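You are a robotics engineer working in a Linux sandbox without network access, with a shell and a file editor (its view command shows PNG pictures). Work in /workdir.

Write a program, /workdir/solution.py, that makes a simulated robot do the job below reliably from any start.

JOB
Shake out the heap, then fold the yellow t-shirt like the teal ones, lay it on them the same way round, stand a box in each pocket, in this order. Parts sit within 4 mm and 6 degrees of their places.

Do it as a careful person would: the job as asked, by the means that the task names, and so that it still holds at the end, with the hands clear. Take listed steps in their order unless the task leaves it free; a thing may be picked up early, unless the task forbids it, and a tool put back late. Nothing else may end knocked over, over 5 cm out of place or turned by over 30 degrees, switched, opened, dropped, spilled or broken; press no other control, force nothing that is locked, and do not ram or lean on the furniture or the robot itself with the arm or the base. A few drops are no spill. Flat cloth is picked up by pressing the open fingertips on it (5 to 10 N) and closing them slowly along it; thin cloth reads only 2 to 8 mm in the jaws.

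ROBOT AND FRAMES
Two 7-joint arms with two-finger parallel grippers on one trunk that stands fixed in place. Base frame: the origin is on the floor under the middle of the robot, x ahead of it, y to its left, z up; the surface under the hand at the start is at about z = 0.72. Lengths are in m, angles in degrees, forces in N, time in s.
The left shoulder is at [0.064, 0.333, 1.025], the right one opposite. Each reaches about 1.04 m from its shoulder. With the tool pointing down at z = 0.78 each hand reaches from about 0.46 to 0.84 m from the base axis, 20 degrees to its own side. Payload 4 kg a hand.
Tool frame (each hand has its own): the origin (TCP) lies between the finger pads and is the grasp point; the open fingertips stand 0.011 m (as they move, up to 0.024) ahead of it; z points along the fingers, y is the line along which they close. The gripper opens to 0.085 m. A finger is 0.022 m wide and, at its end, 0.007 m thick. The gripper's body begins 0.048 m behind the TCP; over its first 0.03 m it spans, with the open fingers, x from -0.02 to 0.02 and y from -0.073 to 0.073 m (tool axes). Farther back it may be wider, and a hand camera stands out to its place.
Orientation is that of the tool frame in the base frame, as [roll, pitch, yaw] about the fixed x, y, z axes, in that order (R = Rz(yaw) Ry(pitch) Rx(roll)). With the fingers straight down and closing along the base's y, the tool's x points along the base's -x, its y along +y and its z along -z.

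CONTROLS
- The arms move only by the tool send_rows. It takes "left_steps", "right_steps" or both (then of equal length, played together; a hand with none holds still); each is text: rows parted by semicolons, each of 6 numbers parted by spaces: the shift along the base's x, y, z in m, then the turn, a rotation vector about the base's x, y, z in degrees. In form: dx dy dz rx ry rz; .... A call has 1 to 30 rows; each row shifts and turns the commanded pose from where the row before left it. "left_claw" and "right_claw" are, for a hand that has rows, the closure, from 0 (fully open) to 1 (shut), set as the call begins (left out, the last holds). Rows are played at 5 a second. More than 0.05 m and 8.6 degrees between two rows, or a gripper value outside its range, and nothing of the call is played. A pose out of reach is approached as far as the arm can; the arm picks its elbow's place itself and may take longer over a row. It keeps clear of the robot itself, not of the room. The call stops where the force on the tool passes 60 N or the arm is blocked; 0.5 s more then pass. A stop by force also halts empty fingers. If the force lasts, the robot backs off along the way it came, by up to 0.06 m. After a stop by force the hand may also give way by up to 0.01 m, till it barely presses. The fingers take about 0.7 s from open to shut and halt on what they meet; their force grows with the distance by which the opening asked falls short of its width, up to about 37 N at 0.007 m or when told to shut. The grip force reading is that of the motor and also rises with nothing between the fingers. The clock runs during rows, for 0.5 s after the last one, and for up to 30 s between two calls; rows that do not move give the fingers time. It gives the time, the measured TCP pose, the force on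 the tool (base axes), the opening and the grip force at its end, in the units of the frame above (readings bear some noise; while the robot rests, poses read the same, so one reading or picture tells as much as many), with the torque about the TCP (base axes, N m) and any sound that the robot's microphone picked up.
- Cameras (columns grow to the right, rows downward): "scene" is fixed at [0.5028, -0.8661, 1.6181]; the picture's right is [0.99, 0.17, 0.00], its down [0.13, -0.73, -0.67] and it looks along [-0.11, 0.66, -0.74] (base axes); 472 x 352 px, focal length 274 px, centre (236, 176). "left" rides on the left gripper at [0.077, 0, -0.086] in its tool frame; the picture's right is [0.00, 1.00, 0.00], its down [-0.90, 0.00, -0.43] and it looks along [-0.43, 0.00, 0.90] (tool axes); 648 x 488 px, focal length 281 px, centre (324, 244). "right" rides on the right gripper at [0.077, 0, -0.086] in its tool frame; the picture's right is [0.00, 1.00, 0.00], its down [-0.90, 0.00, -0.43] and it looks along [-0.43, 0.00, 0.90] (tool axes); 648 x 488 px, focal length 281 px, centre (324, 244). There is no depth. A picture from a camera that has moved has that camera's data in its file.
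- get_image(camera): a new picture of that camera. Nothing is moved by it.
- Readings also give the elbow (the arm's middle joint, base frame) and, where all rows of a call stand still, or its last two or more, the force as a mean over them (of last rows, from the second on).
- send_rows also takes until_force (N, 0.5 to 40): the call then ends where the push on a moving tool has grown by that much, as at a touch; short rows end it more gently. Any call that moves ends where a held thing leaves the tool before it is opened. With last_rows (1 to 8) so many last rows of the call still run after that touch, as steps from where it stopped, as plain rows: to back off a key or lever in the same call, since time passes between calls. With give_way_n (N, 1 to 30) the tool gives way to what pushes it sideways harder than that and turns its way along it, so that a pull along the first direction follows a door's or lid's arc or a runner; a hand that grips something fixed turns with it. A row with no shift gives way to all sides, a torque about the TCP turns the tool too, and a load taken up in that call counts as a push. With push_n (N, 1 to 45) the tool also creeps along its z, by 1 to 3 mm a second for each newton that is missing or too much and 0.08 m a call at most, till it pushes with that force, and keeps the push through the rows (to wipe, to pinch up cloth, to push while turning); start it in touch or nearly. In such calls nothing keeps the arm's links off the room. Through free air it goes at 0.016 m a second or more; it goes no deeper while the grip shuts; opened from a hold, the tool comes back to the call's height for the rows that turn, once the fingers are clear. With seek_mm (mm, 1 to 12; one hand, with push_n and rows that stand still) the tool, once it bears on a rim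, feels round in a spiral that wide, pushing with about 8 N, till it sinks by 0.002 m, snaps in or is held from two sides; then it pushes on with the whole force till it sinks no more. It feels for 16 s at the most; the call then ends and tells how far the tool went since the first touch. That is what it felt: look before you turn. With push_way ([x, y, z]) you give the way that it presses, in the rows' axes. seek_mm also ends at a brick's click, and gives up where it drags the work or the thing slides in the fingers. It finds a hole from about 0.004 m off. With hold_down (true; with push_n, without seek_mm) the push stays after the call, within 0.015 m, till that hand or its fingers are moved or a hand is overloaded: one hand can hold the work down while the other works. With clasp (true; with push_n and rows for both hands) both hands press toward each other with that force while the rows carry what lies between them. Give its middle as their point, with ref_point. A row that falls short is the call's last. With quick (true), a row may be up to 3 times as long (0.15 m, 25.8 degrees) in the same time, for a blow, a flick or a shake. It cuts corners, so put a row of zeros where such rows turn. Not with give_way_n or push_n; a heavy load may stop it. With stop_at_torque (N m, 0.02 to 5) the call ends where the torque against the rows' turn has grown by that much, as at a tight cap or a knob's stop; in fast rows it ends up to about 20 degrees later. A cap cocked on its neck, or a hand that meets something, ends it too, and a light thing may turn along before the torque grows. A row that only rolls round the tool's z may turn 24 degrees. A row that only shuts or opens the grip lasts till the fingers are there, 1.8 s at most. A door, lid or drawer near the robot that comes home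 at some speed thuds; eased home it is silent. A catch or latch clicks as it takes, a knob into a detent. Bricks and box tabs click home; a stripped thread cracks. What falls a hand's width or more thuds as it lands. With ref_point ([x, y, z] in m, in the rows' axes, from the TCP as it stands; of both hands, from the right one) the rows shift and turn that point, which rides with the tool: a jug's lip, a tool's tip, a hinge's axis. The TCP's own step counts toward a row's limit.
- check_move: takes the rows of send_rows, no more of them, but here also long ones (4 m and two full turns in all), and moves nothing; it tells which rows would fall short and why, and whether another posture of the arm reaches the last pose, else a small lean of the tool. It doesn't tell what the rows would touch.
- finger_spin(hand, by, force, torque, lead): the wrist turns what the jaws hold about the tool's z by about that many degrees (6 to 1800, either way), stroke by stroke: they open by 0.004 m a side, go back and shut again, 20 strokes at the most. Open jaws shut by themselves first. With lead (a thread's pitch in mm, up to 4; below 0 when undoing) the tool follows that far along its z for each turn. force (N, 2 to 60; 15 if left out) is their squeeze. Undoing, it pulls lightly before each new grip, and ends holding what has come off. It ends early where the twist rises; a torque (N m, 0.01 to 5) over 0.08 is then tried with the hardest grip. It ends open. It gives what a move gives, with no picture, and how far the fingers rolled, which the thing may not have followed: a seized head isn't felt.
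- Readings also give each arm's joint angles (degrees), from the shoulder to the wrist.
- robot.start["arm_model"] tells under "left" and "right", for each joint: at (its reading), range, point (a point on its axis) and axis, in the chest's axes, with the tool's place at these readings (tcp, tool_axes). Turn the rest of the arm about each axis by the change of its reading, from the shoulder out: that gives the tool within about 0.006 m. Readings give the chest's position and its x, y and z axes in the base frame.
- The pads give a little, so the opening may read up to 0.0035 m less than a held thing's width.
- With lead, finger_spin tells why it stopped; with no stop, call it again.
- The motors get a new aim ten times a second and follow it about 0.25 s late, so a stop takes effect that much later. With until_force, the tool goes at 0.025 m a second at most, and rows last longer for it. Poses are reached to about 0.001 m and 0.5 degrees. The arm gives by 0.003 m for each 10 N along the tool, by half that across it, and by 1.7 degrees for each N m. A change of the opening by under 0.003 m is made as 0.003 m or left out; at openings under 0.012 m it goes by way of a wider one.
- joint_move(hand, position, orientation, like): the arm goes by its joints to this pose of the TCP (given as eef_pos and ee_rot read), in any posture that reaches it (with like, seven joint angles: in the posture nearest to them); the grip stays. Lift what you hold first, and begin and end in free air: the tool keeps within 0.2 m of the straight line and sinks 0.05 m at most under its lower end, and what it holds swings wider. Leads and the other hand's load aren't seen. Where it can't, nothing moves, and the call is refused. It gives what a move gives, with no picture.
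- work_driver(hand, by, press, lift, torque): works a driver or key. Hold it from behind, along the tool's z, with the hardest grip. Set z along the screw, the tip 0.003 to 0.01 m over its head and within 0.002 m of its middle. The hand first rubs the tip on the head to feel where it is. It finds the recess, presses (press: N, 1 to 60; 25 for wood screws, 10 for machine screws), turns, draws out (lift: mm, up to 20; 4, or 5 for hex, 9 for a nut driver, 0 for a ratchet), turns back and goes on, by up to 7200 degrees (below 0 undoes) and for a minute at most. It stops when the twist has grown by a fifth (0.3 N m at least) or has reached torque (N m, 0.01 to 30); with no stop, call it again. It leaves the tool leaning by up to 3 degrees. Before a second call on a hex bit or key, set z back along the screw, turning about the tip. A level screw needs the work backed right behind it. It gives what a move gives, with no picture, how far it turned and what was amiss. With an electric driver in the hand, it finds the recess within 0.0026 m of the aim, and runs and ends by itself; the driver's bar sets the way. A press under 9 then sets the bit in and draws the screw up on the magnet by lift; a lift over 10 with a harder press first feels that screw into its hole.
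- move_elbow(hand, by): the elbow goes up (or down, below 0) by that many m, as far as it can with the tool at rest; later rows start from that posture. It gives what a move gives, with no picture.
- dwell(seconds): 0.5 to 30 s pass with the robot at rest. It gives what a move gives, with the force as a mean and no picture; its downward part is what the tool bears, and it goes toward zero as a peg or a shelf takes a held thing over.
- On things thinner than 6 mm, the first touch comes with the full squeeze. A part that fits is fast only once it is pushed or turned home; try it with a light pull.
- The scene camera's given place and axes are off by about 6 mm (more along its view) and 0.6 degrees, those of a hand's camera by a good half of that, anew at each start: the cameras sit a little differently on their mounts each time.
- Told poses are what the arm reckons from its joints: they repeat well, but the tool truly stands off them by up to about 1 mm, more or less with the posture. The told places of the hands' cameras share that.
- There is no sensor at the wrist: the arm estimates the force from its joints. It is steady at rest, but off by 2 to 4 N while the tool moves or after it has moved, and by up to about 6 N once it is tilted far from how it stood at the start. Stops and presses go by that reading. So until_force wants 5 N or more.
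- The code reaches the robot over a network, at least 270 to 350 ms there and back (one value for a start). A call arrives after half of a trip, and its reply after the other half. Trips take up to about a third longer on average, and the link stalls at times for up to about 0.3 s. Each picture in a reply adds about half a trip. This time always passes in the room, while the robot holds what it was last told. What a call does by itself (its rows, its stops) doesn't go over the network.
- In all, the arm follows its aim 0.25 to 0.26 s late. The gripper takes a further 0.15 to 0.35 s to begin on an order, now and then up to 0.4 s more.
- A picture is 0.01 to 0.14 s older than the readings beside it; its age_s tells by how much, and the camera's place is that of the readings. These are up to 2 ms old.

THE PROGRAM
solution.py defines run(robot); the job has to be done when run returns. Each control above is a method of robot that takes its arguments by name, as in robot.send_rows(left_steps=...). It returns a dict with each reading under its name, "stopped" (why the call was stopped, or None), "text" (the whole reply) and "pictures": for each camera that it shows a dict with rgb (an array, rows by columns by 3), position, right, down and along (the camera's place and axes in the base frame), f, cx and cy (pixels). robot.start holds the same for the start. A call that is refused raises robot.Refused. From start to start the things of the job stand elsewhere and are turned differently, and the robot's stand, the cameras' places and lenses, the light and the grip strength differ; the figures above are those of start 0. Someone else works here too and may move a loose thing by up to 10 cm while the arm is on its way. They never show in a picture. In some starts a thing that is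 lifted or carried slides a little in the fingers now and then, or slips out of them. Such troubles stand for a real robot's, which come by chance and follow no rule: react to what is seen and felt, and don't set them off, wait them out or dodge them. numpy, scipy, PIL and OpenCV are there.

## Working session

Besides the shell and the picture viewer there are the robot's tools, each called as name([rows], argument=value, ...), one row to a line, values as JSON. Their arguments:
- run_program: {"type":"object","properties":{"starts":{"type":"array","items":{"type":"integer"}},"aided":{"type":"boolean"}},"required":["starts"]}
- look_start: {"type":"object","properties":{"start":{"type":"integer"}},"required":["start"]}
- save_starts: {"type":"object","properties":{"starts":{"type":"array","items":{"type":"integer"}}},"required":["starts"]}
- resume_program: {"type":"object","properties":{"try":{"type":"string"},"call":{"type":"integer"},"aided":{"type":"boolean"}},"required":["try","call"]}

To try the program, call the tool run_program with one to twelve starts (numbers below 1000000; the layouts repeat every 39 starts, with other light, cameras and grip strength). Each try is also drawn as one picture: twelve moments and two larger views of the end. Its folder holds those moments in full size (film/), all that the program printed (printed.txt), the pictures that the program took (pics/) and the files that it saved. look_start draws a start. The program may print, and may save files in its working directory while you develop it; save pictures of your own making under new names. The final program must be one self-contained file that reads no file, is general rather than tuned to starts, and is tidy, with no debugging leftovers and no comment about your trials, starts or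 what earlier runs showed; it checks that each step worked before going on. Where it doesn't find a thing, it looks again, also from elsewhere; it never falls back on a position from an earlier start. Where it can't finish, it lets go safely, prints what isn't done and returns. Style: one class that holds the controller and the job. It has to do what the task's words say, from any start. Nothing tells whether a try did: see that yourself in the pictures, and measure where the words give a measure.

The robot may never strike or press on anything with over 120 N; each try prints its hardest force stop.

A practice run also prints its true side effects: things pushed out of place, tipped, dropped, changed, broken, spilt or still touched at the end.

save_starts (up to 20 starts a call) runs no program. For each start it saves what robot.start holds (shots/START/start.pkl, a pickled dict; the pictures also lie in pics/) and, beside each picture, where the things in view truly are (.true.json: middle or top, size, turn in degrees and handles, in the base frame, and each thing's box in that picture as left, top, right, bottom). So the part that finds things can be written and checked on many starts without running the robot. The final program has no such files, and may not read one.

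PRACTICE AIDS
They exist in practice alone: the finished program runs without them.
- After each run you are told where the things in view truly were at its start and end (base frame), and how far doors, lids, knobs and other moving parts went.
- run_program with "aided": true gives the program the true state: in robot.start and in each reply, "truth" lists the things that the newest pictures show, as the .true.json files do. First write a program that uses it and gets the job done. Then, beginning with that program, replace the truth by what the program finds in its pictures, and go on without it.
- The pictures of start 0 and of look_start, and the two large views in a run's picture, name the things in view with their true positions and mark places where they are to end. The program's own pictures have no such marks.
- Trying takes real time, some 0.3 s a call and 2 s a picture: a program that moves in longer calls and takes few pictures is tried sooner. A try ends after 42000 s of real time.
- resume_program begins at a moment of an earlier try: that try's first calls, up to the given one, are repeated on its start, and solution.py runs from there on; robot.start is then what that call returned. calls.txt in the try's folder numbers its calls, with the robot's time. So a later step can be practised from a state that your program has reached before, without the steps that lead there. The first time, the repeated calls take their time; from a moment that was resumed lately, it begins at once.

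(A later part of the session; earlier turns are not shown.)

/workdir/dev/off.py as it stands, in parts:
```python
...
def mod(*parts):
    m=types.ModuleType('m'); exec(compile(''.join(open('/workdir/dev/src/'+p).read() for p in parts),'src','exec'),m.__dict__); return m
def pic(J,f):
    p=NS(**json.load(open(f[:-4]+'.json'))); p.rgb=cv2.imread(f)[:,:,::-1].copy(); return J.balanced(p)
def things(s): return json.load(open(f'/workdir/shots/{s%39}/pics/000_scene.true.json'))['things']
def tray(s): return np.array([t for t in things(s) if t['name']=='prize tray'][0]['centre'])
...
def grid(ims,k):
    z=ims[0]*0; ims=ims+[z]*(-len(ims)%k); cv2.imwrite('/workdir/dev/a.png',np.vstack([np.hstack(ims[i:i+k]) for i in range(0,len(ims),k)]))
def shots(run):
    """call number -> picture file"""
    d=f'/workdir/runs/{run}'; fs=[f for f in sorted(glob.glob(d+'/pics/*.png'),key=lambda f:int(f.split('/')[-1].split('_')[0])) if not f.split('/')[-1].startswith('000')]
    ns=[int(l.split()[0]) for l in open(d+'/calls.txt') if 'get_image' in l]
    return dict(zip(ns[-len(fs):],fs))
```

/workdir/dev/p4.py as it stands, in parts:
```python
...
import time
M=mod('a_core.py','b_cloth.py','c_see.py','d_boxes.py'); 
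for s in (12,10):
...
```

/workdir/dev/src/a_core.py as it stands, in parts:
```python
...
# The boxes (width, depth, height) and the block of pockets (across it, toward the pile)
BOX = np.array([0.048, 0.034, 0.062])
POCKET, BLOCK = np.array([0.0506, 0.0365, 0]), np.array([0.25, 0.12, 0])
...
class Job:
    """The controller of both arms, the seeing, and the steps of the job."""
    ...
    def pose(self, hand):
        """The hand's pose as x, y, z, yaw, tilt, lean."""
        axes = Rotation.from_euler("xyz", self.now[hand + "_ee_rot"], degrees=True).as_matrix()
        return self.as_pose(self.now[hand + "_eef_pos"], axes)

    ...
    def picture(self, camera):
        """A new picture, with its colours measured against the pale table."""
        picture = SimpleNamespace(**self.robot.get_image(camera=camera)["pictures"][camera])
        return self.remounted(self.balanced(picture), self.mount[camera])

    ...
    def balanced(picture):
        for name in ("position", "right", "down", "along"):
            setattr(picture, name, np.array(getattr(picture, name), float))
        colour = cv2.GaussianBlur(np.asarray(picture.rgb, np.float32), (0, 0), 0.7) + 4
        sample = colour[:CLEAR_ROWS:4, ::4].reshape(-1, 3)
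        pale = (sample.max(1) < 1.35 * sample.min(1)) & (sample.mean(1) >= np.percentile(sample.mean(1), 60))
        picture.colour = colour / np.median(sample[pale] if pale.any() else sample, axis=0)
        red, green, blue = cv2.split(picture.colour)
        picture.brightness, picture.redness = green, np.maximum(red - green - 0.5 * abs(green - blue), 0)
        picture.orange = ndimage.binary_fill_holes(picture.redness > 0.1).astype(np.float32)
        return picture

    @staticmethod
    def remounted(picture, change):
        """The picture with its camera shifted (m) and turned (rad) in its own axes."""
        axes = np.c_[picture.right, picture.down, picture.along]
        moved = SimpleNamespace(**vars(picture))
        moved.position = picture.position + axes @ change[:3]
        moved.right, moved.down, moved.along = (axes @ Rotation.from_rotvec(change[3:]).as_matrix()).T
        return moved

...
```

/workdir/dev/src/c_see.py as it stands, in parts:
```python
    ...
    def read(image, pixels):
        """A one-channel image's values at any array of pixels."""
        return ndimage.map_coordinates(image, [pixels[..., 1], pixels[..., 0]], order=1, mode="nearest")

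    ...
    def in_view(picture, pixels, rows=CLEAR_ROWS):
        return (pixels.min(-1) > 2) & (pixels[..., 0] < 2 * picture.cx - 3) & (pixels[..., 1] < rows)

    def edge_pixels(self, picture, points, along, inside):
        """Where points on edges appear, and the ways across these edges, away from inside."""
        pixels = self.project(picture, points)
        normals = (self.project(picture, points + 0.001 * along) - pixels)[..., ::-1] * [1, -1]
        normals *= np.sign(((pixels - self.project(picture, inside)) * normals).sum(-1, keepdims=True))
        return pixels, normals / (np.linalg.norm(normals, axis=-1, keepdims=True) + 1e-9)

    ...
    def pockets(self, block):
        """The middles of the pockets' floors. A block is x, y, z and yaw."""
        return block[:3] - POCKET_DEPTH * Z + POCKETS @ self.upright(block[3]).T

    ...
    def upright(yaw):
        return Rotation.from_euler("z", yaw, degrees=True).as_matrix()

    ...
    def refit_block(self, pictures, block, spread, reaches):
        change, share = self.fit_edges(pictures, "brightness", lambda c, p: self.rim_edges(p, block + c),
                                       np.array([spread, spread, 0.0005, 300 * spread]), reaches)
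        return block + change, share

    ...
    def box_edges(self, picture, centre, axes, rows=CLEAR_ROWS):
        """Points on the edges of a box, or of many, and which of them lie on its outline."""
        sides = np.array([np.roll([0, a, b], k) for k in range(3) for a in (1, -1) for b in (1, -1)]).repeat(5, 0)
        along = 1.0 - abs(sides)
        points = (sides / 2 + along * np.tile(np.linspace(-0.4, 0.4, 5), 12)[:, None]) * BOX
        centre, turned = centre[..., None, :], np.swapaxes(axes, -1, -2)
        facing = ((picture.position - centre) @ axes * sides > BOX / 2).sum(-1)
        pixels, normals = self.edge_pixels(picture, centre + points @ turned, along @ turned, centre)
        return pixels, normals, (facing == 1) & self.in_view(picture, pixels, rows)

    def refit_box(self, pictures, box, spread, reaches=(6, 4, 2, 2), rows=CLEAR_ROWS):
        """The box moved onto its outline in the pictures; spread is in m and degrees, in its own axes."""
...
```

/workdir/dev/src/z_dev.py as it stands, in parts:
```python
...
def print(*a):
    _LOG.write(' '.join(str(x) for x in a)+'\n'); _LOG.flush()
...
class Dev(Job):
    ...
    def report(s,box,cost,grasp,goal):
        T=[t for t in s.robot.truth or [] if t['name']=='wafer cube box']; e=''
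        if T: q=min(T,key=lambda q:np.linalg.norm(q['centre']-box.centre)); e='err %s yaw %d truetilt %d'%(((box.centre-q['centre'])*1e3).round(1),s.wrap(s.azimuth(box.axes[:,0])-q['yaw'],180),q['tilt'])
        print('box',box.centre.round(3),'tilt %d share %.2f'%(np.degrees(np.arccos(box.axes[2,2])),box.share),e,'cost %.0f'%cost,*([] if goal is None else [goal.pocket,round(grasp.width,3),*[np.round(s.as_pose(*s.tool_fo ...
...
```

```bash
cd /workdir; cut -c1-150 runs/017_start7/log.txt | sed 's/| r.*j\[/j[/' | head -62; echo; tail -12 runs/017_start26/log.txt | cut -c1-150
```

```text
#12 t=31 calib [  0.2976  -0.3802   0.7441 -90.0943] [-0.0027  0.0006  0.0115  0.0034  0.0059 -0.0002] 0.91
#16 t=39 pockets [ 0.0001  0.0003  0.0003 -0.0577] 0.82
reset right [ 24. -24.  81. 141.  28.  37.  82.]
box [ 0.271 -0.57   0.753] tilt 10 share 0.98 err [ 1.1 -0.1 -2.5] yaw 0 truetilt 11 cost 6 0 0.034 [267, -570, 779, 168, -2, -5] [355, -419, 779, -90
#34 t=74 hover [-0.1  0.1 -0.7] 1.00 j[5, -15, 57, 27]
#40 t=83 held [-2.8  0.1  1.3] [-0.4 -2.7  0.1] 0.80 grip 8.2 j[7, -10, 52, 38]
#43 t=89 held [-0.3  0.4 -0.3] [-0.  -0.2  0.1] 0.77 grip 8.5 j[-9, 30, 69, 26]
#43 t=89 rim [-0.4 -0.1 -0.3 20.7] 0.77 j[-9, 30, 69, 26]
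#44 t=91 aim [-0.2 -0.6  0.1] j[-9, 31, 68, 24]
#46 t=92 held [ 7.2 -0.3  3. ] [ 2.5 22.4  2. ] 0.63 grip 8.9 j[-6, 33, 65, 22]
#46 t=92 tried 0.0000 [ -2.8 -16.4   1.8] j[-6, 33, 65, 22]
#49 t=96 held [ 0.9  0.3 -1.9] [0.5 1.2 1.4] 0.60 grip 8.8 j[-36, 11, 107, 30]
#49 t=96 rim [-0.3 -0.1 -0.5 60.4] 0.95 j[-36, 11, 107, 30]
#50 t=98 aim [0.1 0.4 0.5] j[-37, 11, 110, 30]
#53 t=101 held [-1.3  0.3 -0. ] [-1.  -1.4 -1.5] 0.63 grip 9.1 j[-36, 12, 109, 30]
#53 t=101 tried 0.0072 [0.8 0.3 0. ] j[-36, 12, 109, 30]
#56 t=104 held [-1.4  0.1  1.2] [ 0.4 -1.2  0.3] 0.60 grip 8.7 j[-36, 12, 106, 30]
#56 t=104 rim [-0.4 -0.  -0.2 64.9] 0.94 j[-36, 12, 106, 30]
#57 t=106 aim [-0.7  0.1  0.2] j[-34, 13, 105, 29]
#60 t=109 held [ 1.1 -0.3 -1.7] [ 0.1  0.5 -0.2] 0.67 grip 8.6 j[-34, 13, 104, 28]
#60 t=109 tried 0.0035 [0.3 0.5 1.7] j[-34, 13, 104, 28]
#63 t=112 held [ 0.1 -0.  -0.2] [0.1 0.1 0.3] 0.67 grip 9.0 j[-35, 12, 105, 29]
#63 t=112 rim [-0.4  0.1 -0.2 67.4] 0.94 j[-35, 12, 105, 29]
#64 t=114 aim [ 0.1 -0.5 -0. ] j[-35, 13, 106, 29]
#67 t=116 held [ 0.5 -1.  -1.9] [-0.3  0.7 -0.2] 0.67 grip 9.0 j[-34, 13, 105, 28]
#67 t=116 tried 0.0044 [ 1.4 -0.2  1.9] j[-34, 13, 105, 28]
#70 t=120 held [-0.3  0.7  0.2] [-0.1 -0.4 -0.6] 0.70 grip 8.5 j[-36, 12, 106, 30]
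#70 t=120 rim [-3.000e-01 -1.000e-01 -2.000e-01  1.066e+02] 0.89 j[-36, 12, 106, 30]
#71 t=122 aim [0.4 0.5 0.6] j[-35, 12, 105, 29]
#74 t=124 held [-0.1 -0.  -0.6] [ 0.5 -0.6  0.1] 0.63 grip 9.1 j[-34, 13, 105, 28]
#74 t=124 tried 0.0044 [-0.5  0.5  0.6] j[-34, 13, 105, 28]
#77 t=127 held [-0.4  0.1 -0. ] [-0.1 -0.2 -0.5] 0.57 grip 8.5 j[-35, 13, 105, 29]
#77 t=127 rim [-0.3  0.  -0.3 56.7] 0.96 j[-35, 13, 105, 29]
#78 t=130 aim [-1.1  0.1 -0.3] j[-34, 13, 104, 26]
#81 t=132 held [ 0.7 -0.3 -1.3] [ 0.5  0.5 -0.2] 0.63 grip 8.9 j[-34, 14, 104, 26]
#81 t=132 tried 0.0036 [-0.3  0.2  1.3] j[-34, 14, 104, 26]
#84 t=135 held [ 0.1 -0.1 -0. ] [-0.1  0.2  0. ] 0.60 grip 8.3 j[-35, 13, 104, 27]
#84 t=135 rim [-0.2  0.  -0.3 63. ] 0.96 j[-35, 13, 104, 27]
#85 t=137 aim [ 0.2  0.  -0.1] j[-35, 13, 105, 27]
#88 t=140 held [ 0.7  0.4 -1.5] [-0.3  1.1  1.1] 0.70 grip 9.3 j[-34, 14, 104, 26]
#88 t=140 tried 0.0034 [-0.1 -0.4  1.5] j[-34, 14, 104, 26]
#91 t=143 held [ 0.6  0.1 -0. ] [ 0.3 -0.2  0.6] 0.73 grip 8.8 j[-37, 13, 106, 29]
#91 t=143 rim [-0.4  0.  -0.3 38.7] 0.94 j[-37, 13, 106, 29]
#92 t=145 aim [ 0.6 -0.1  1. ] j[-36, 14, 106, 28]
#94 t=147 held [-0.1  0.1 -1.2] [-0.2  0.3 -1.1] 0.70 grip 8.6 j[-35, 14, 106, 27]
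#94 t=147 tried 0.0034 [ 0.1 -0.4  1.2] j[-35, 14, 106, 27]
the box would not go down into its place
#104 t=166 pockets [-0.0001 -0.0001 -0.0003  0.0173] 0.84
box [ 0.266 -0.569  0.753] tilt 8 share 0.92 err [ 0.3  0.3 -2. ] yaw 0 truetilt 9 cost 7 0 0.034 [264, -569, 779, 167, -2, -3] [355, -419, 779, -90, 
#121 t=196 hover [-0.2  0.2 -0.7] 1.00 j[22, -24, 64, 30]
#127 t=205 held [-2.   0.5  1. ] [-0.1 -2.6  0.2] 0.77 grip 8.6 j[26, -15, 56, 41]
#130 t=212 held [ 0.5 -0.9 -0.5] [-0.   0.6  0.3] 0.83 grip 8.8 j[6, 16, 84, 22]
#130 t=212 rim [-0.1  0.  -0.2 10. ] 0.77 j[6, 16, 84, 22]
#131 t=214 aim [ 0.4 -0.5 -0. ] j[6, 16, 84, 21]
#133 t=215 held [ 7.6 -1.1  0.7] [ 2.8 22.4 -0.2] 0.53 grip 8.4 j[6, 17, 84, 19]
#133 t=215 tried -0.0001 [ -1.8 -16.1   4.1] j[6, 17, 84, 19]
#136 t=218 held [-0.4  0.6  0.8] [-0.  -0.1 -0.1] 0.50 grip 7.8 j[-24, -4, 123, 29]
#136 t=218 rim [-0.3  0.1 -0.  68.9] 0.95 j[-24, -4, 123, 29]
#137 t=220 aim [-0.5 -0.1 -0.2] j[-24, -4, 122, 28]
#140 t=223 held [-0.7  1.1 -2.3] [-0.9 -0.8  1.5] 0.63 grip 8.5 j[-24, -4, 122, 27]
#140 t=223 tried 0.0039 [-0.   0.2  2.3] j[-24, -4, 122, 27]
#143 t=226 held [-0.8  0.4  0.7] [ 0.1 -0.9  0.1] 0.60 grip 8.3 j[-23, -2, 121, 30]

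#248 t=396 sits 1 [ 0.4 -1.2  1.9] 3.6 0.85
#248 t=396 sits 2 [-0.3  0.4  0.5] 2.2 0.83
#266 t=426 pockets [-1.000e-04  2.000e-04  2.000e-04 -1.126e-01] 0.88
#266 t=426 sits 0 [0.9 1.2 1.5] 1.1 0.87
#266 t=426 sits 1 [ 0.5 -0.1  1.6] 1.3 0.88
#266 t=426 sits 2 [0.1 0.4 0.3] 1.9 0.83
#284 t=455 pockets [ 0.      0.     -0.0002  0.0665] 0.89
#284 t=455 sits 0 [0.8 1.  1.4] 1.1 0.88
#284 t=455 sits 1 [ 0.4 -0.6  1.7] 2.4 0.85
#284 t=455 sits 2 [-0.2  0.4  0.4] 1.8 0.83
FAILED not every pocket holds a box
#298 t=477 end
```

```bash
cd /workdir/dev; ls ../runs/017_start7/pics | sed -n '20,24p'; python3 -c "
from off import *
S=shots('017_start7'); ims=[cv2.resize(cv2.imread(S[n])[170:290,264:384],None,fx=3.5,fy=3.5,interpolation=cv2.INTER_CUBIC) for n in (43,46,63,67)]
cv2.imwrite('a.png',np.clip(np.hstack(ims)*1.8,0,255).astype('u1'))"; for s in 7 6 5 26 21; do echo $s; grep -h "tried\|above\|^box\|^the\|^some" ../runs/017_start$s/log.txt | sed 's/|.*//; s/#[0-9]* t=[0-9]* //' | awk '/^box/{printf "\n w%s: ",$0~/0\.034 \[/?34:48; next} /tried/{gsub(/tried |0\.00| +/," "); printf "%s;",$0; next} {printf " %s",substr($0,1,12)}' | cut -c1-130 | head -8; done
```

```text
021_right.png
023_right.json
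023_right.png
026_right.json
026_right.png
7

 w34:   00 [ -2.8 -16.4 1.8] ;  72 [0.8 0.3 0. ] ;  35 [0.3 0.5 1.7] ;  44 [ 1.4 -0.2 1.9] ;  44 [-0.5 0.5 0.6] ;  36 [-0.3 0.2 1.
 w34:  - 01 [ -1.8 -16.1 4.1] ;  39 [-0. 0.2 2.3] ;  46 [ 0.4 -0.2 1.4] ;  57 [-1.2 0.2 -0.8] ;  39 [-0.8 0.4 1.4] ;  40 [-0.1 0. 
 w34:   02 [ -2.5 -16.1 1.7] ;  44 [0.2 0.2 1.6] ;  56 [-0.1 0.4 0.7] ;  38 [-6.8 0.1 1.7] ;  33 [-0.2 0.7 0.8] ;  33 [ 0.3 -0.2 0
 w34:   40 [0.6 0. 1.4] ;  31 [-7.7 0.1 3.1] ;  34 [0.9 0.2 2. ] ;  34 [-0.9 -0.2 1.3] ;  28 [0.3 0.1 1. ] ; above 0.0182 the box 
 w34:  - 04 [ 3.1 18.7 6.7] ;  54 [0.4 0.1 3. ] ;  30 [0. 0.3 1.3] ; above 0.0195  28 [-0.1 0.4 0.1] ; above 0.0182  29 [-0.8 -1.7
 w34:  - 07 [ -2.7 -15.5 1.1] ;  71 [-0.2 0.2 0.3] ;  44 [0.7 0.1 2.2] ;  46 [-0.8 0.4 1.5] ;  35 [-0.2 -0. 1.4] ;  37 [-0.1 0.2 0
 w34:  - 09 [ -2.2 -16.3 1.6] ;  42 [0.1 0.4 0.9] ;  47 [-0.4 0.1 0.7] ;  38 [1.2 0.2 2.9] ;  01 [0.5 0.3 1.4] ; above 0.0092 the 
6

 w48:  - 00 [-1. -0.1 0.3] ; above -0.000
 w48:   31 [ 0.8 -0.7 0.9] ; - 03 [-1.7 0.3 0.2] ; above 0.0006
 w48:   39 [ 0.9 -0.3 0.4] ; - 01 [-4.1 -0.5 -1.2] ;  29 [3.7 0.3 2.3] ; - 00 [-3.4 -0.7 -0.9] ; - 06 [-6.5 -0. -1. ] ; the box wo
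 w48:   33 [ 1.4 -0.3 0.6] ;  02 [-0.9 -0.2 0.2] ; above 0.0005
 w48:   30 [ 2.4 -0.2 1.4] ;  28 [ 4.3 -0.4 2.3] ; - 03 [-4.6 -0. -1.1] ;  28 [-1.9 0.4 -0.4] ; above 0.0202 - 05 [-5.4 0.6 -1.5] 
 w48:  - 04 [-4.4 0.2 -1. ] ;  40 [ 1.7 -0.3 1.1] ;  32 [ 2.9 -0.4 1.5] ; - 08 [-4.9 -0.2 -1.1] ; - 03 [-5.8 0.2 -1. ] ; the box w
 w48:   03 [-3.3 0.1 -0.2] ;  40 [ 2.4 -0.1 1.2] ; - 05 [-5.1 0.2 -0.8] ;  26 [6.4 0.3 3.7] ;  29 [ 1.3 -0.6 0.8] ; above 0.0189 t
5

 w48:   26 [0.4 0.3 0.4] ; above 0.0204  26 [ 0.1 -0.1 0.2] ; above 0.0182  29 [-0.1 -0.3 0.3] ; above 0.0197  33 [ 0.4 0.4 -0. ] 
 w34:  - 11 [ 0. -0. 0.5] ; above 0.0143  00 [-0.4 0.3 -0.5] ; above 0.0135  60 [ 0.4 -0.3 1. ] ;  67 [ 0.2 -0.3 0.2] ;  03 [ 0.1 
 w34:   50 [ 1.3 -0.1 -0.2] ; - 06 [-0.3 -0.1 -0.2] ; above 0.0152 - 02 [-0.1 0.3 0.8] ; above 0.0139 - 06 [-0.1 0.1 0.1] ; above 
 w34:  - 04 [-0.1 0.8 0.2] ; above 0.0113  04 [-0. -0. 0.2] ; above 0.0138  03 [ -3.1 -15.7 -4.8] ;  01 [ 1.9 15.5 8.9] ; the box 
 w34:   00 [ 0.2 -0.2 0.9] ; above 0.0102 the box woul
 w34:   28 [-0.1 -0.1 0.2] ; above 0.0200  32 [-0.3 -0. 0.4] ;  35 [-0.5 0.1 -0.1] ;  32 [-0.1 1.3 0.2] ;  36 [-0.4 -0.2 0.1] ;  2
 w34:  - 04 [-0.7 -0.4 -0.1] ; above 0.0122 the box woul
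26

 w48:   27 [0.8 0.1 0.3] ; above 0.0169  34 [ 0.4 -0.3 0.6] ; - 04 [-2.6 0. -0.7] ; above 0.0007
 w48:   27 [ 0.4 -0.2 0.5] ; above 0.0170 - 04 [-2.6 -0.3 -0.3] ; above 0.0004
 w48:   28 [1. 0.2 0.7] ; above 0.0173  04 [-2.1 0. -0.4] ; above 0.0004
21

 w48: 
 w48:   25 [ 0.2 -0.1 0.2] ; above 0.0197  23 [ 0. -0. 0.6] ; above 0.0156  39 [0.2 0. 0.2] ; - 06 [-4. 0.1 -0.5] ;  39 [ 0.5 -0. 
 w48: 
 w48:   27 [ 0.5 -0.2 0.3] ; above 0.0191  33 [ 0.1 -0.6 -0. ] ;  30 [-0.3 -0.3 0.4] ;  33 [ 0.3 -0.5 0.2] ;  35 [-0.3 0.1 -0.1] ;
 w48: 
 w48:   28 [ 0.6 -0.7 0.2] ; above 0.0189  31 [-0. 0.1 0.1] ;  30 [ 0.4 -0.3 0.4] ;  33 [ 0.2 -0.1 0.2] ;  01 [-1.5 0.1 -0.3] ; ab
 w48: 
```

View /workdir/dev/a.png

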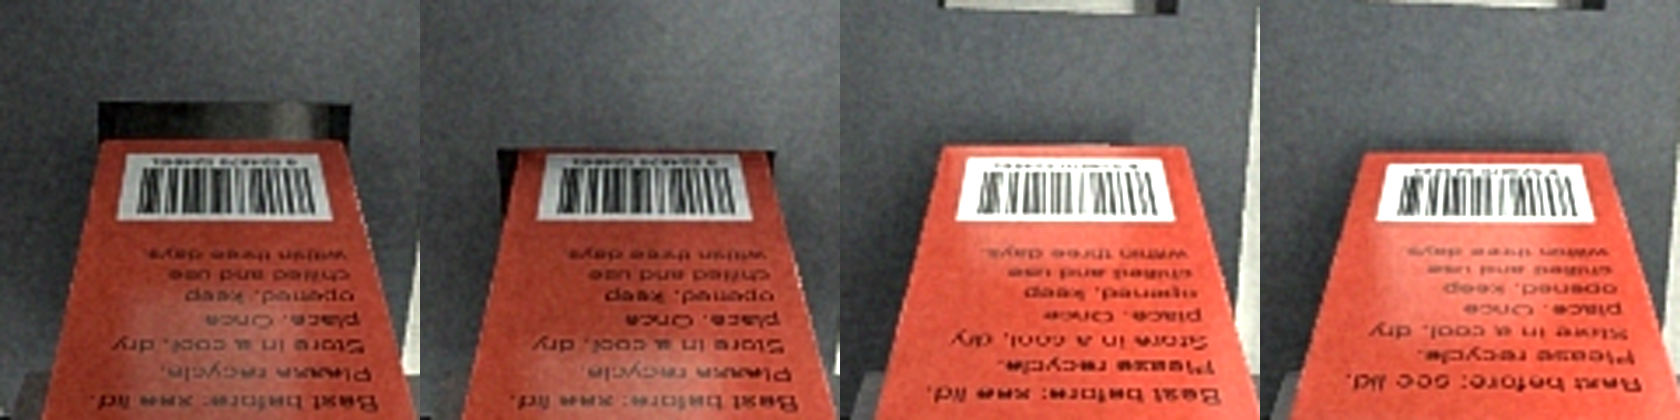

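```bash
cd /workdir/dev; cat > p7.py <<'E'
from off import *
import re
from scipy import ndimage
from scipy.optimize import least_squares
from scipy.spatial.transform import Rotation as R
M=mod('a_core.py','b_cloth.py','c_see.py','d_boxes.py'); BOX=M.BOX.copy()
sides=np.array([np.roll([0,a,b],k) for k in range(3) for a in (1,-1) for b in (1,-1)]).repeat(5,0); along=1.-abs(sides)
def edges(J,p,c,A,size,r,b):
    pts=c+((sides/2+along*np.tile(np.linspace(-.4,.4,5),12)[:,None])*(size-2*r))@A.T
    u,n=J.edge_pixels(p,pts,along@A.T,c); d=(pts-p.position)@p.along
    return u+n*(r*p.f/d+b)[:,None],n,((p.position-c)@A*sides>size/2).sum(-1)==1
for s in (7,6,5,26,21):
    J=M.Job(NS(start={})); S=shots(f'017_start{s}'); K=list(S); L=open(f'../runs/017_start{s}/log.txt').read().split('\n')
    v=re.findall(r'\[([^\]]*)\]',[l for l in L if 'calib' in l][0]); blk=np.array(v[0].split(),float); m=np.array(v[1].split(),float); P=lambda k:J.remounted(pic(J,S[k]),m)
    T=[q for q in things(s) if q['name']=='wafer cube box']; done=set(); D=[]
    for i,l in enumerate(L):
        if ' hover ' in l and L[i-1].startswith('box'):
            c=np.array(L[i-1][5:L[i-1].index(']')].split(),float); q=min(T,key=lambda q:np.linalg.norm(q['centre']-c))
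            if np.linalg.norm(q['centre']-c)>.005 or tuple(q['centre']) in done or q['tilt']: continue
            done.add(tuple(q['centre'])); j=K.index(int(l.split()[0][1:])); ps=[P(k) for k in K[j-3:j+1]]
            for p in ps: p.redness=np.maximum(p.redness,ndimage.grey_closing(p.redness,5)*ndimage.binary_erosion(p.orange))
            bx=J.refit_box(ps,NS(centre=np.array(q['centre'])-[0,0,.002],axes=J.upright(q['yaw'])),[.003]*3+[1]*3,rows=410); O=[]
            for p in ps:
                u,n,U=edges(J,p,bx.centre,bx.axes,BOX,0,0); k=np.arange(-3,3.01,.125); d=-ndimage.gaussian_filter1d(J.read(p.redness,u[:,None]+n[:,None]*k[None,:,None]),4,axis=1,order=1,mode='nearest')
                O.append((p,u+n*k[d.argmax(1)][:,None],n,U&J.in_view(p,u,410)&(d.max(1)>.005)))
            D.append((q,bx,O))
    if not D: continue
    for free in ((0,0,0,0,0),(1,1,1,0,1),(0,0,0,1,1)):
        def f(x):
            g=x[:5]*free
            return np.concatenate([((edges(J,p,bx.centre+x[5+4*i:8+4*i]*1e-3,J.upright(q['yaw']+x[8+4*i]),BOX+g[:3]*1e-3,g[3]*1e-3,g[4])[0]-o)*n).sum(1)[U] for i,(q,bx,O) in enumerate(D) for p,o,n,U in O]+[x[:5]*.01])
        r=least_squares(f,np.zeros(5+4*len(D)),loss='cauchy',f_scale=.5)
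        print(s,len(D),'size,r,b',r.x[:5].round(2),'res',np.median(abs(r.fun)).round(2),'err',np.mean([(bx.centre-q['centre'])*1e3+r.x[5+4*i:8+4*i] for i,(q,bx,O) in enumerate(D)],0).round(1),'blk',((blk[:3]-[tray(s)[0]-.163,tray(s)[1],.746])*1e3).round(1))
E
python3 p7.py
```

```text
7 1 size,r,b [0. 0. 0. 0. 0.] res 0.16 err [ 0.7  0.1 -2.4] blk [ 0.6 -0.2 -1.9]
7 1 size,r,b [-0.07  0.08  0.05 -0.   -0.15] res 0.17 err [ 0.7  0.  -2.2] blk [ 0.6 -0.2 -1.9]
7 1 size,r,b [0.   0.   0.   0.61 0.08] res 0.14 err [ 0.7  0.  -2.1] blk [ 0.6 -0.2 -1.9]
6 5 size,r,b [0. 0. 0. 0. 0.] res 0.3 err [ 0.3 -0.7 -2.2] blk [ 0.3 -0.8 -2.4]
6 5 size,r,b [-0.64 -0.67 -0.68  0.    0.3 ] res 0.28 err [ 0.3 -0.7 -1.7] blk [ 0.3 -0.8 -2.4]
6 5 size,r,b [0.   0.   0.   1.09 0.12] res 0.25 err [ 0.4 -0.7 -1.6] blk [ 0.3 -0.8 -2.4]
5 2 size,r,b [0. 0. 0. 0. 0.] res 0.32 err [-0.3 -0.  -1.3] blk [ 0.  -0.8 -0.8]
5 2 size,r,b [ 0.18  0.29  1.16 -0.   -0.51] res 0.3 err [-0.3 -0.1 -1.3] blk [ 0.  -0.8 -0.8]
5 2 size,r,b [ 0.    0.    0.    0.47 -0.07] res 0.26 err [-0.2 -0.1 -0.9] blk [ 0.  -0.8 -0.8]
26 1 size,r,b [0. 0. 0. 0. 0.] res 0.29 err [-1.   1.6 -0.6] blk [-0.6  0.5 -0.4]
26 1 size,r,b [ 0.23  0.04  1.65  0.   -0.59] res 0.23 err [-0.9  1.6 -0.6] blk [-0.6  0.5 -0.4]
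26 1 size,r,b [ 0.    0.    0.    0.19 -0.29] res 0.2 err [-0.9  1.6 -0. ] blk [-0.6  0.5 -0.4]
21 4 size,r,b [0. 0. 0. 0. 0.] res 0.31 err [-0.5 -0.5 -1.8] blk [-0.8 -0.3 -2.1]
21 4 size,r,b [-0.64 -0.96 -0.05  0.    0.3 ] res 0.22 err [-0.4 -0.5 -1.4] blk [-0.8 -0.3 -2.1]
21 4 size,r,b [0.   0.   0.   1.23 0.1 ] res 0.22 err [-0.4 -0.5 -1. ] blk [-0.8 -0.3 -2.1]
```

```bash
cd /workdir/dev; python3 - <<'E'
p='src/c_see.py'; s=open(p).read()
s=s.replace("12)[:, None]) * BOX\n","12)[:, None]) * (BOX - 2 * BOX_ROUNDING)\n")
s=s.replace('''        pixels, normals = self.edge_pixels(picture, centre + points @ turned, along @ turned, centre)
''','''        pixels, normals = self.edge_pixels(picture, centre + points @ turned, along @ turned, centre)
        pixels += normals * BOX_ROUNDING * picture.f / ((centre + points @ turned - picture.position) @ picture.along)[..., None]
''')
open(p,'w').write(s)
p='src/a_core.py'; s=open(p).read()
s=s.replace("BOX = np.array([0.048, 0.034, 0.062])","BOX, BOX_ROUNDING = np.array([0.048, 0.034, 0.062]), 0.001")
a=s.index("        picture.brightness, picture.redness ="); b=s.index("        return picture\n",a)
s=s[:a]+'''        redness = np.maximum(red - green - 0.5 * abs(green - blue), 0)
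        orange = ndimage.binary_fill_holes(redness > 0.1)
        unprinted = ndimage.grey_closing(redness, 5).clip(0.35) * ndimage.binary_erosion(orange, iterations=2)
        picture.brightness, picture.redness, picture.orange = green, np.maximum(redness, unprinted), np.float32(orange)
'''+s[b:]
open(p,'w').write(s)
E
cat > p8.py <<'E'
from off import *
import re
from scipy.spatial.transform import Rotation as R
M=mod('a_core.py','b_cloth.py','c_see.py','d_boxes.py'); ims=[]
for s in (7,6,5,21):
    J=M.Job(NS(start={})); S=shots(f'017_start{s}'); L=open(f'../runs/017_start{s}/log.txt').read().split('\n')
    v=re.findall(r'\[([^\]]*)\]',[l for l in L if 'calib' in l][0]); blk=np.array(v[0].split(),float); m=np.array(v[1].split(),float); n=0
    for i,l in enumerate(L):
        if ' tried ' in l and float(l.split()[3])>0.0025:
            k=int(l.split()[0][1:]); p=J.remounted(pic(J,S[k]),m); pose=np.array(eval(re.search(r'\| r (\[[^\]]*\])',l)[1]),float); pose[:3]/=1e3
            fl=J.pockets(blk); j=np.linalg.norm(fl-pose[:3],axis=1).argmin(); cl=np.array([1,0,0] if float(re.search(r'gap (\S+)',l)[1])>.04 else [0,1,0])
            b2,sh=J.refit_block([p],blk,.001,(8,4,3))
            bx=J.refit_box([p],NS(centre=fl[j]+[0,0,.053],axes=J.upright(blk[3])),np.r_[.005-.004*cl,1+6*cl],(36,18,8,4,3),410)
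            low=(bx.centre+(np.array([[a,b,-1] for a in (1,-1) for b in (1,-1)])*M.BOX/2)@bx.axes.T)
            n+=1
            if n%5==1: print(s,k,'w',cl@M.BOX,'bottom',((low.mean(0)-J.pockets(b2)[j]-[0,0,.022])*1e3).round(1),'lowest',((low[:,2].min()-b2[2])*1e3).round(1),'rot',R.from_matrix(bx.axes@J.upright(b2[3]).T).as_rotvec(degrees=True).round(1),round(bx.share,2),round(sh,2))
            if n==1:
                im=cv2.resize(p.rgb[190:410,234:414,::-1],None,fx=2,fy=2); im=np.clip(im*1.7,0,255).astype('u1'); u,nn,U=J.box_edges(p,bx.centre,bx.axes,410)
                for q in u[U]: cv2.circle(im,(int(round((q[0]-234)*2+.5)),int(round((q[1]-190)*2+.5))),1,(0,255,0),-1)
                ims.append(im)
            if n>18: break
grid(ims,4)
E
python3 p8.py; grep -n "^box\|^the\|^some\|!!" ../runs/017_start26/log.txt | cut -c1-170 | sed -n 4,8p;  grep  "^box\|^the\|^some\|!!" ../runs/017_start2/log.txt | cut -c1-170 | head -14
```

```text
7 53 w 0.034 bottom [ 3.1 15.3  7.9] lowest -2.3 rot [22.5 -2.9  3.8] 0.73 0.96
7 88 w 0.034 bottom [2.7 8.9 2.2] lowest -3.3 rot [11.  -3.3  0.6] 0.93 0.96
7 164 w 0.034 bottom [ 2.9 11.7  4.4] lowest -2.3 rot [14.  -3.   0.5] 0.9 0.96
7 242 w 0.034 bottom [2.5 8.8 2.5] lowest -3.2 rot [11.4 -3.2  1.7] 0.83 0.96
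6 82 w 0.048 bottom [-1.1 -0.3 -2.5] lowest -2.7 rot [-0.3 -0.2  0.5] 0.77 0.53
6 244 w 0.048 bottom [-0.   0.1 -1. ] lowest -2.1 rot [-0.3 -3.  -0.3] 0.67 0.74
6 403 w 0.048 bottom [ 2.4 -0.6 -0.9] lowest -2.2 rot [ 0.1 -4.3 -0.6] 0.63 0.76
6 545 w 0.048 bottom [ 1.6 -0.3 -0.3] lowest -0.7 rot [-0.4 -0.8  0.6] 0.57 0.79
5 45 w 0.048 bottom [-1.5  0.3 -3.4] lowest -4.1 rot [-0.7  1.6  0.4] 0.77 0.9
5 133 w 0.034 bottom [  1.7 -15.4   6.9] lowest -3.4 rot [-23.5  -2.2  -1.6] 0.7 0.95
5 408 w 0.034 bottom [-1.7 -1.6 -1.3] lowest -2.2 rot [-1.3  0.9  0.1] 0.75 0.84
5 439 w 0.034 bottom [ 1.2  3.1 -0.8] lowest -2.2 rot [ 2.8  0.5 -0.3] 0.63 0.85
21 67 w 0.048 bottom [-0.3  0.2 -0.5] lowest -0.6 rot [-0.1  0.2 -0.5] 0.83 0.83
21 147 w 0.048 bottom [ 0.2  0.5 -0.8] lowest -1.1 rot [ 0.2  0.9 -0.2] 0.83 0.88
21 216 w 0.048 bottom [-0.5 -0.6 -1.9] lowest -2.3 rot [-0.3  0.8 -0.4] 0.8 0.91
21 360 w 0.048 bottom [-0.7  0.8 -0.8] lowest -1.0 rot [-0.1  0.5  0.2] 0.87 0.68
box [ 0.315 -0.285  0.756] tilt 0 share 0.98 err [-1.2  0.  -0.7] yaw 0 truetilt 0 cost 0 0 0.048 [315, -285, 782, -176, 0, 0] [353, -120, 780, 180, 0, 0]
the box would not go down into its place
box [ 0.314 -0.278  0.756] tilt 0 share 0.61 err [-0.6  6.1 -0.5] yaw -1 truetilt 0 cost 0 0 0.048 [314, -278, 782, -177, 0, 0] [354, -120, 781, 180, 0, 0]
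box [ 0.474 -0.282  0.757] tilt 0 share 0.92 err [-0.9  0.3 -0.2] yaw 0 truetilt 0 cost 2 0 0.048 [475, -282, 783, 178, 0, 6] [354, -120, 781, 180, 0, 6]
the box would not go down into its place
box [ 0.408 -0.278  0.756] tilt 0 share 0.93 err [-0.8 -0.  -0.5] yaw 0 truetilt 0 cost 3 0 0.048 [407, -278, 782, 176, 0, -6] [353, -120, 780, 180, 0, -6]
the box is not held as it should be
box [ 0.54  -0.285  0.756] tilt 0 share 0.96 err [-0.9  0.6 -0.5] yaw 0 truetilt 0 cost 0 0 0.048 [540, -285, 782, 174, 0, 0] [354, -120, 780, 180, 0, 0]
the box would not go down into its place
box [ 0.488 -0.282  0.757] tilt 0 share 0.53 err [ 6.3 -0.1  0.1] yaw 88 truetilt 0 cost 7 1 0.034 [488, -282, 783, 178, 0, 0] [354, -41, 780, -90, 0, 0]
the box is no longer where it was
box [ 0.488 -0.282  0.757] tilt 0 share 0.52 err [ 6.3 -0.3  0.4] yaw 89 truetilt 0 cost 7 1 0.034 [488, -282, 783, 178, 1, -1] [354, -41, 780, -90, 0, 0]
the box is no longer where it was
box [ 0.41  -0.271  0.757] tilt 0 share 0.64 err [-0.6  6.2 -0.1] yaw 0 truetilt 0 cost 0 0 0.048 [410, -271, 783, 175, 0, 0] [354, -120, 780, 180, 0, 0]
```

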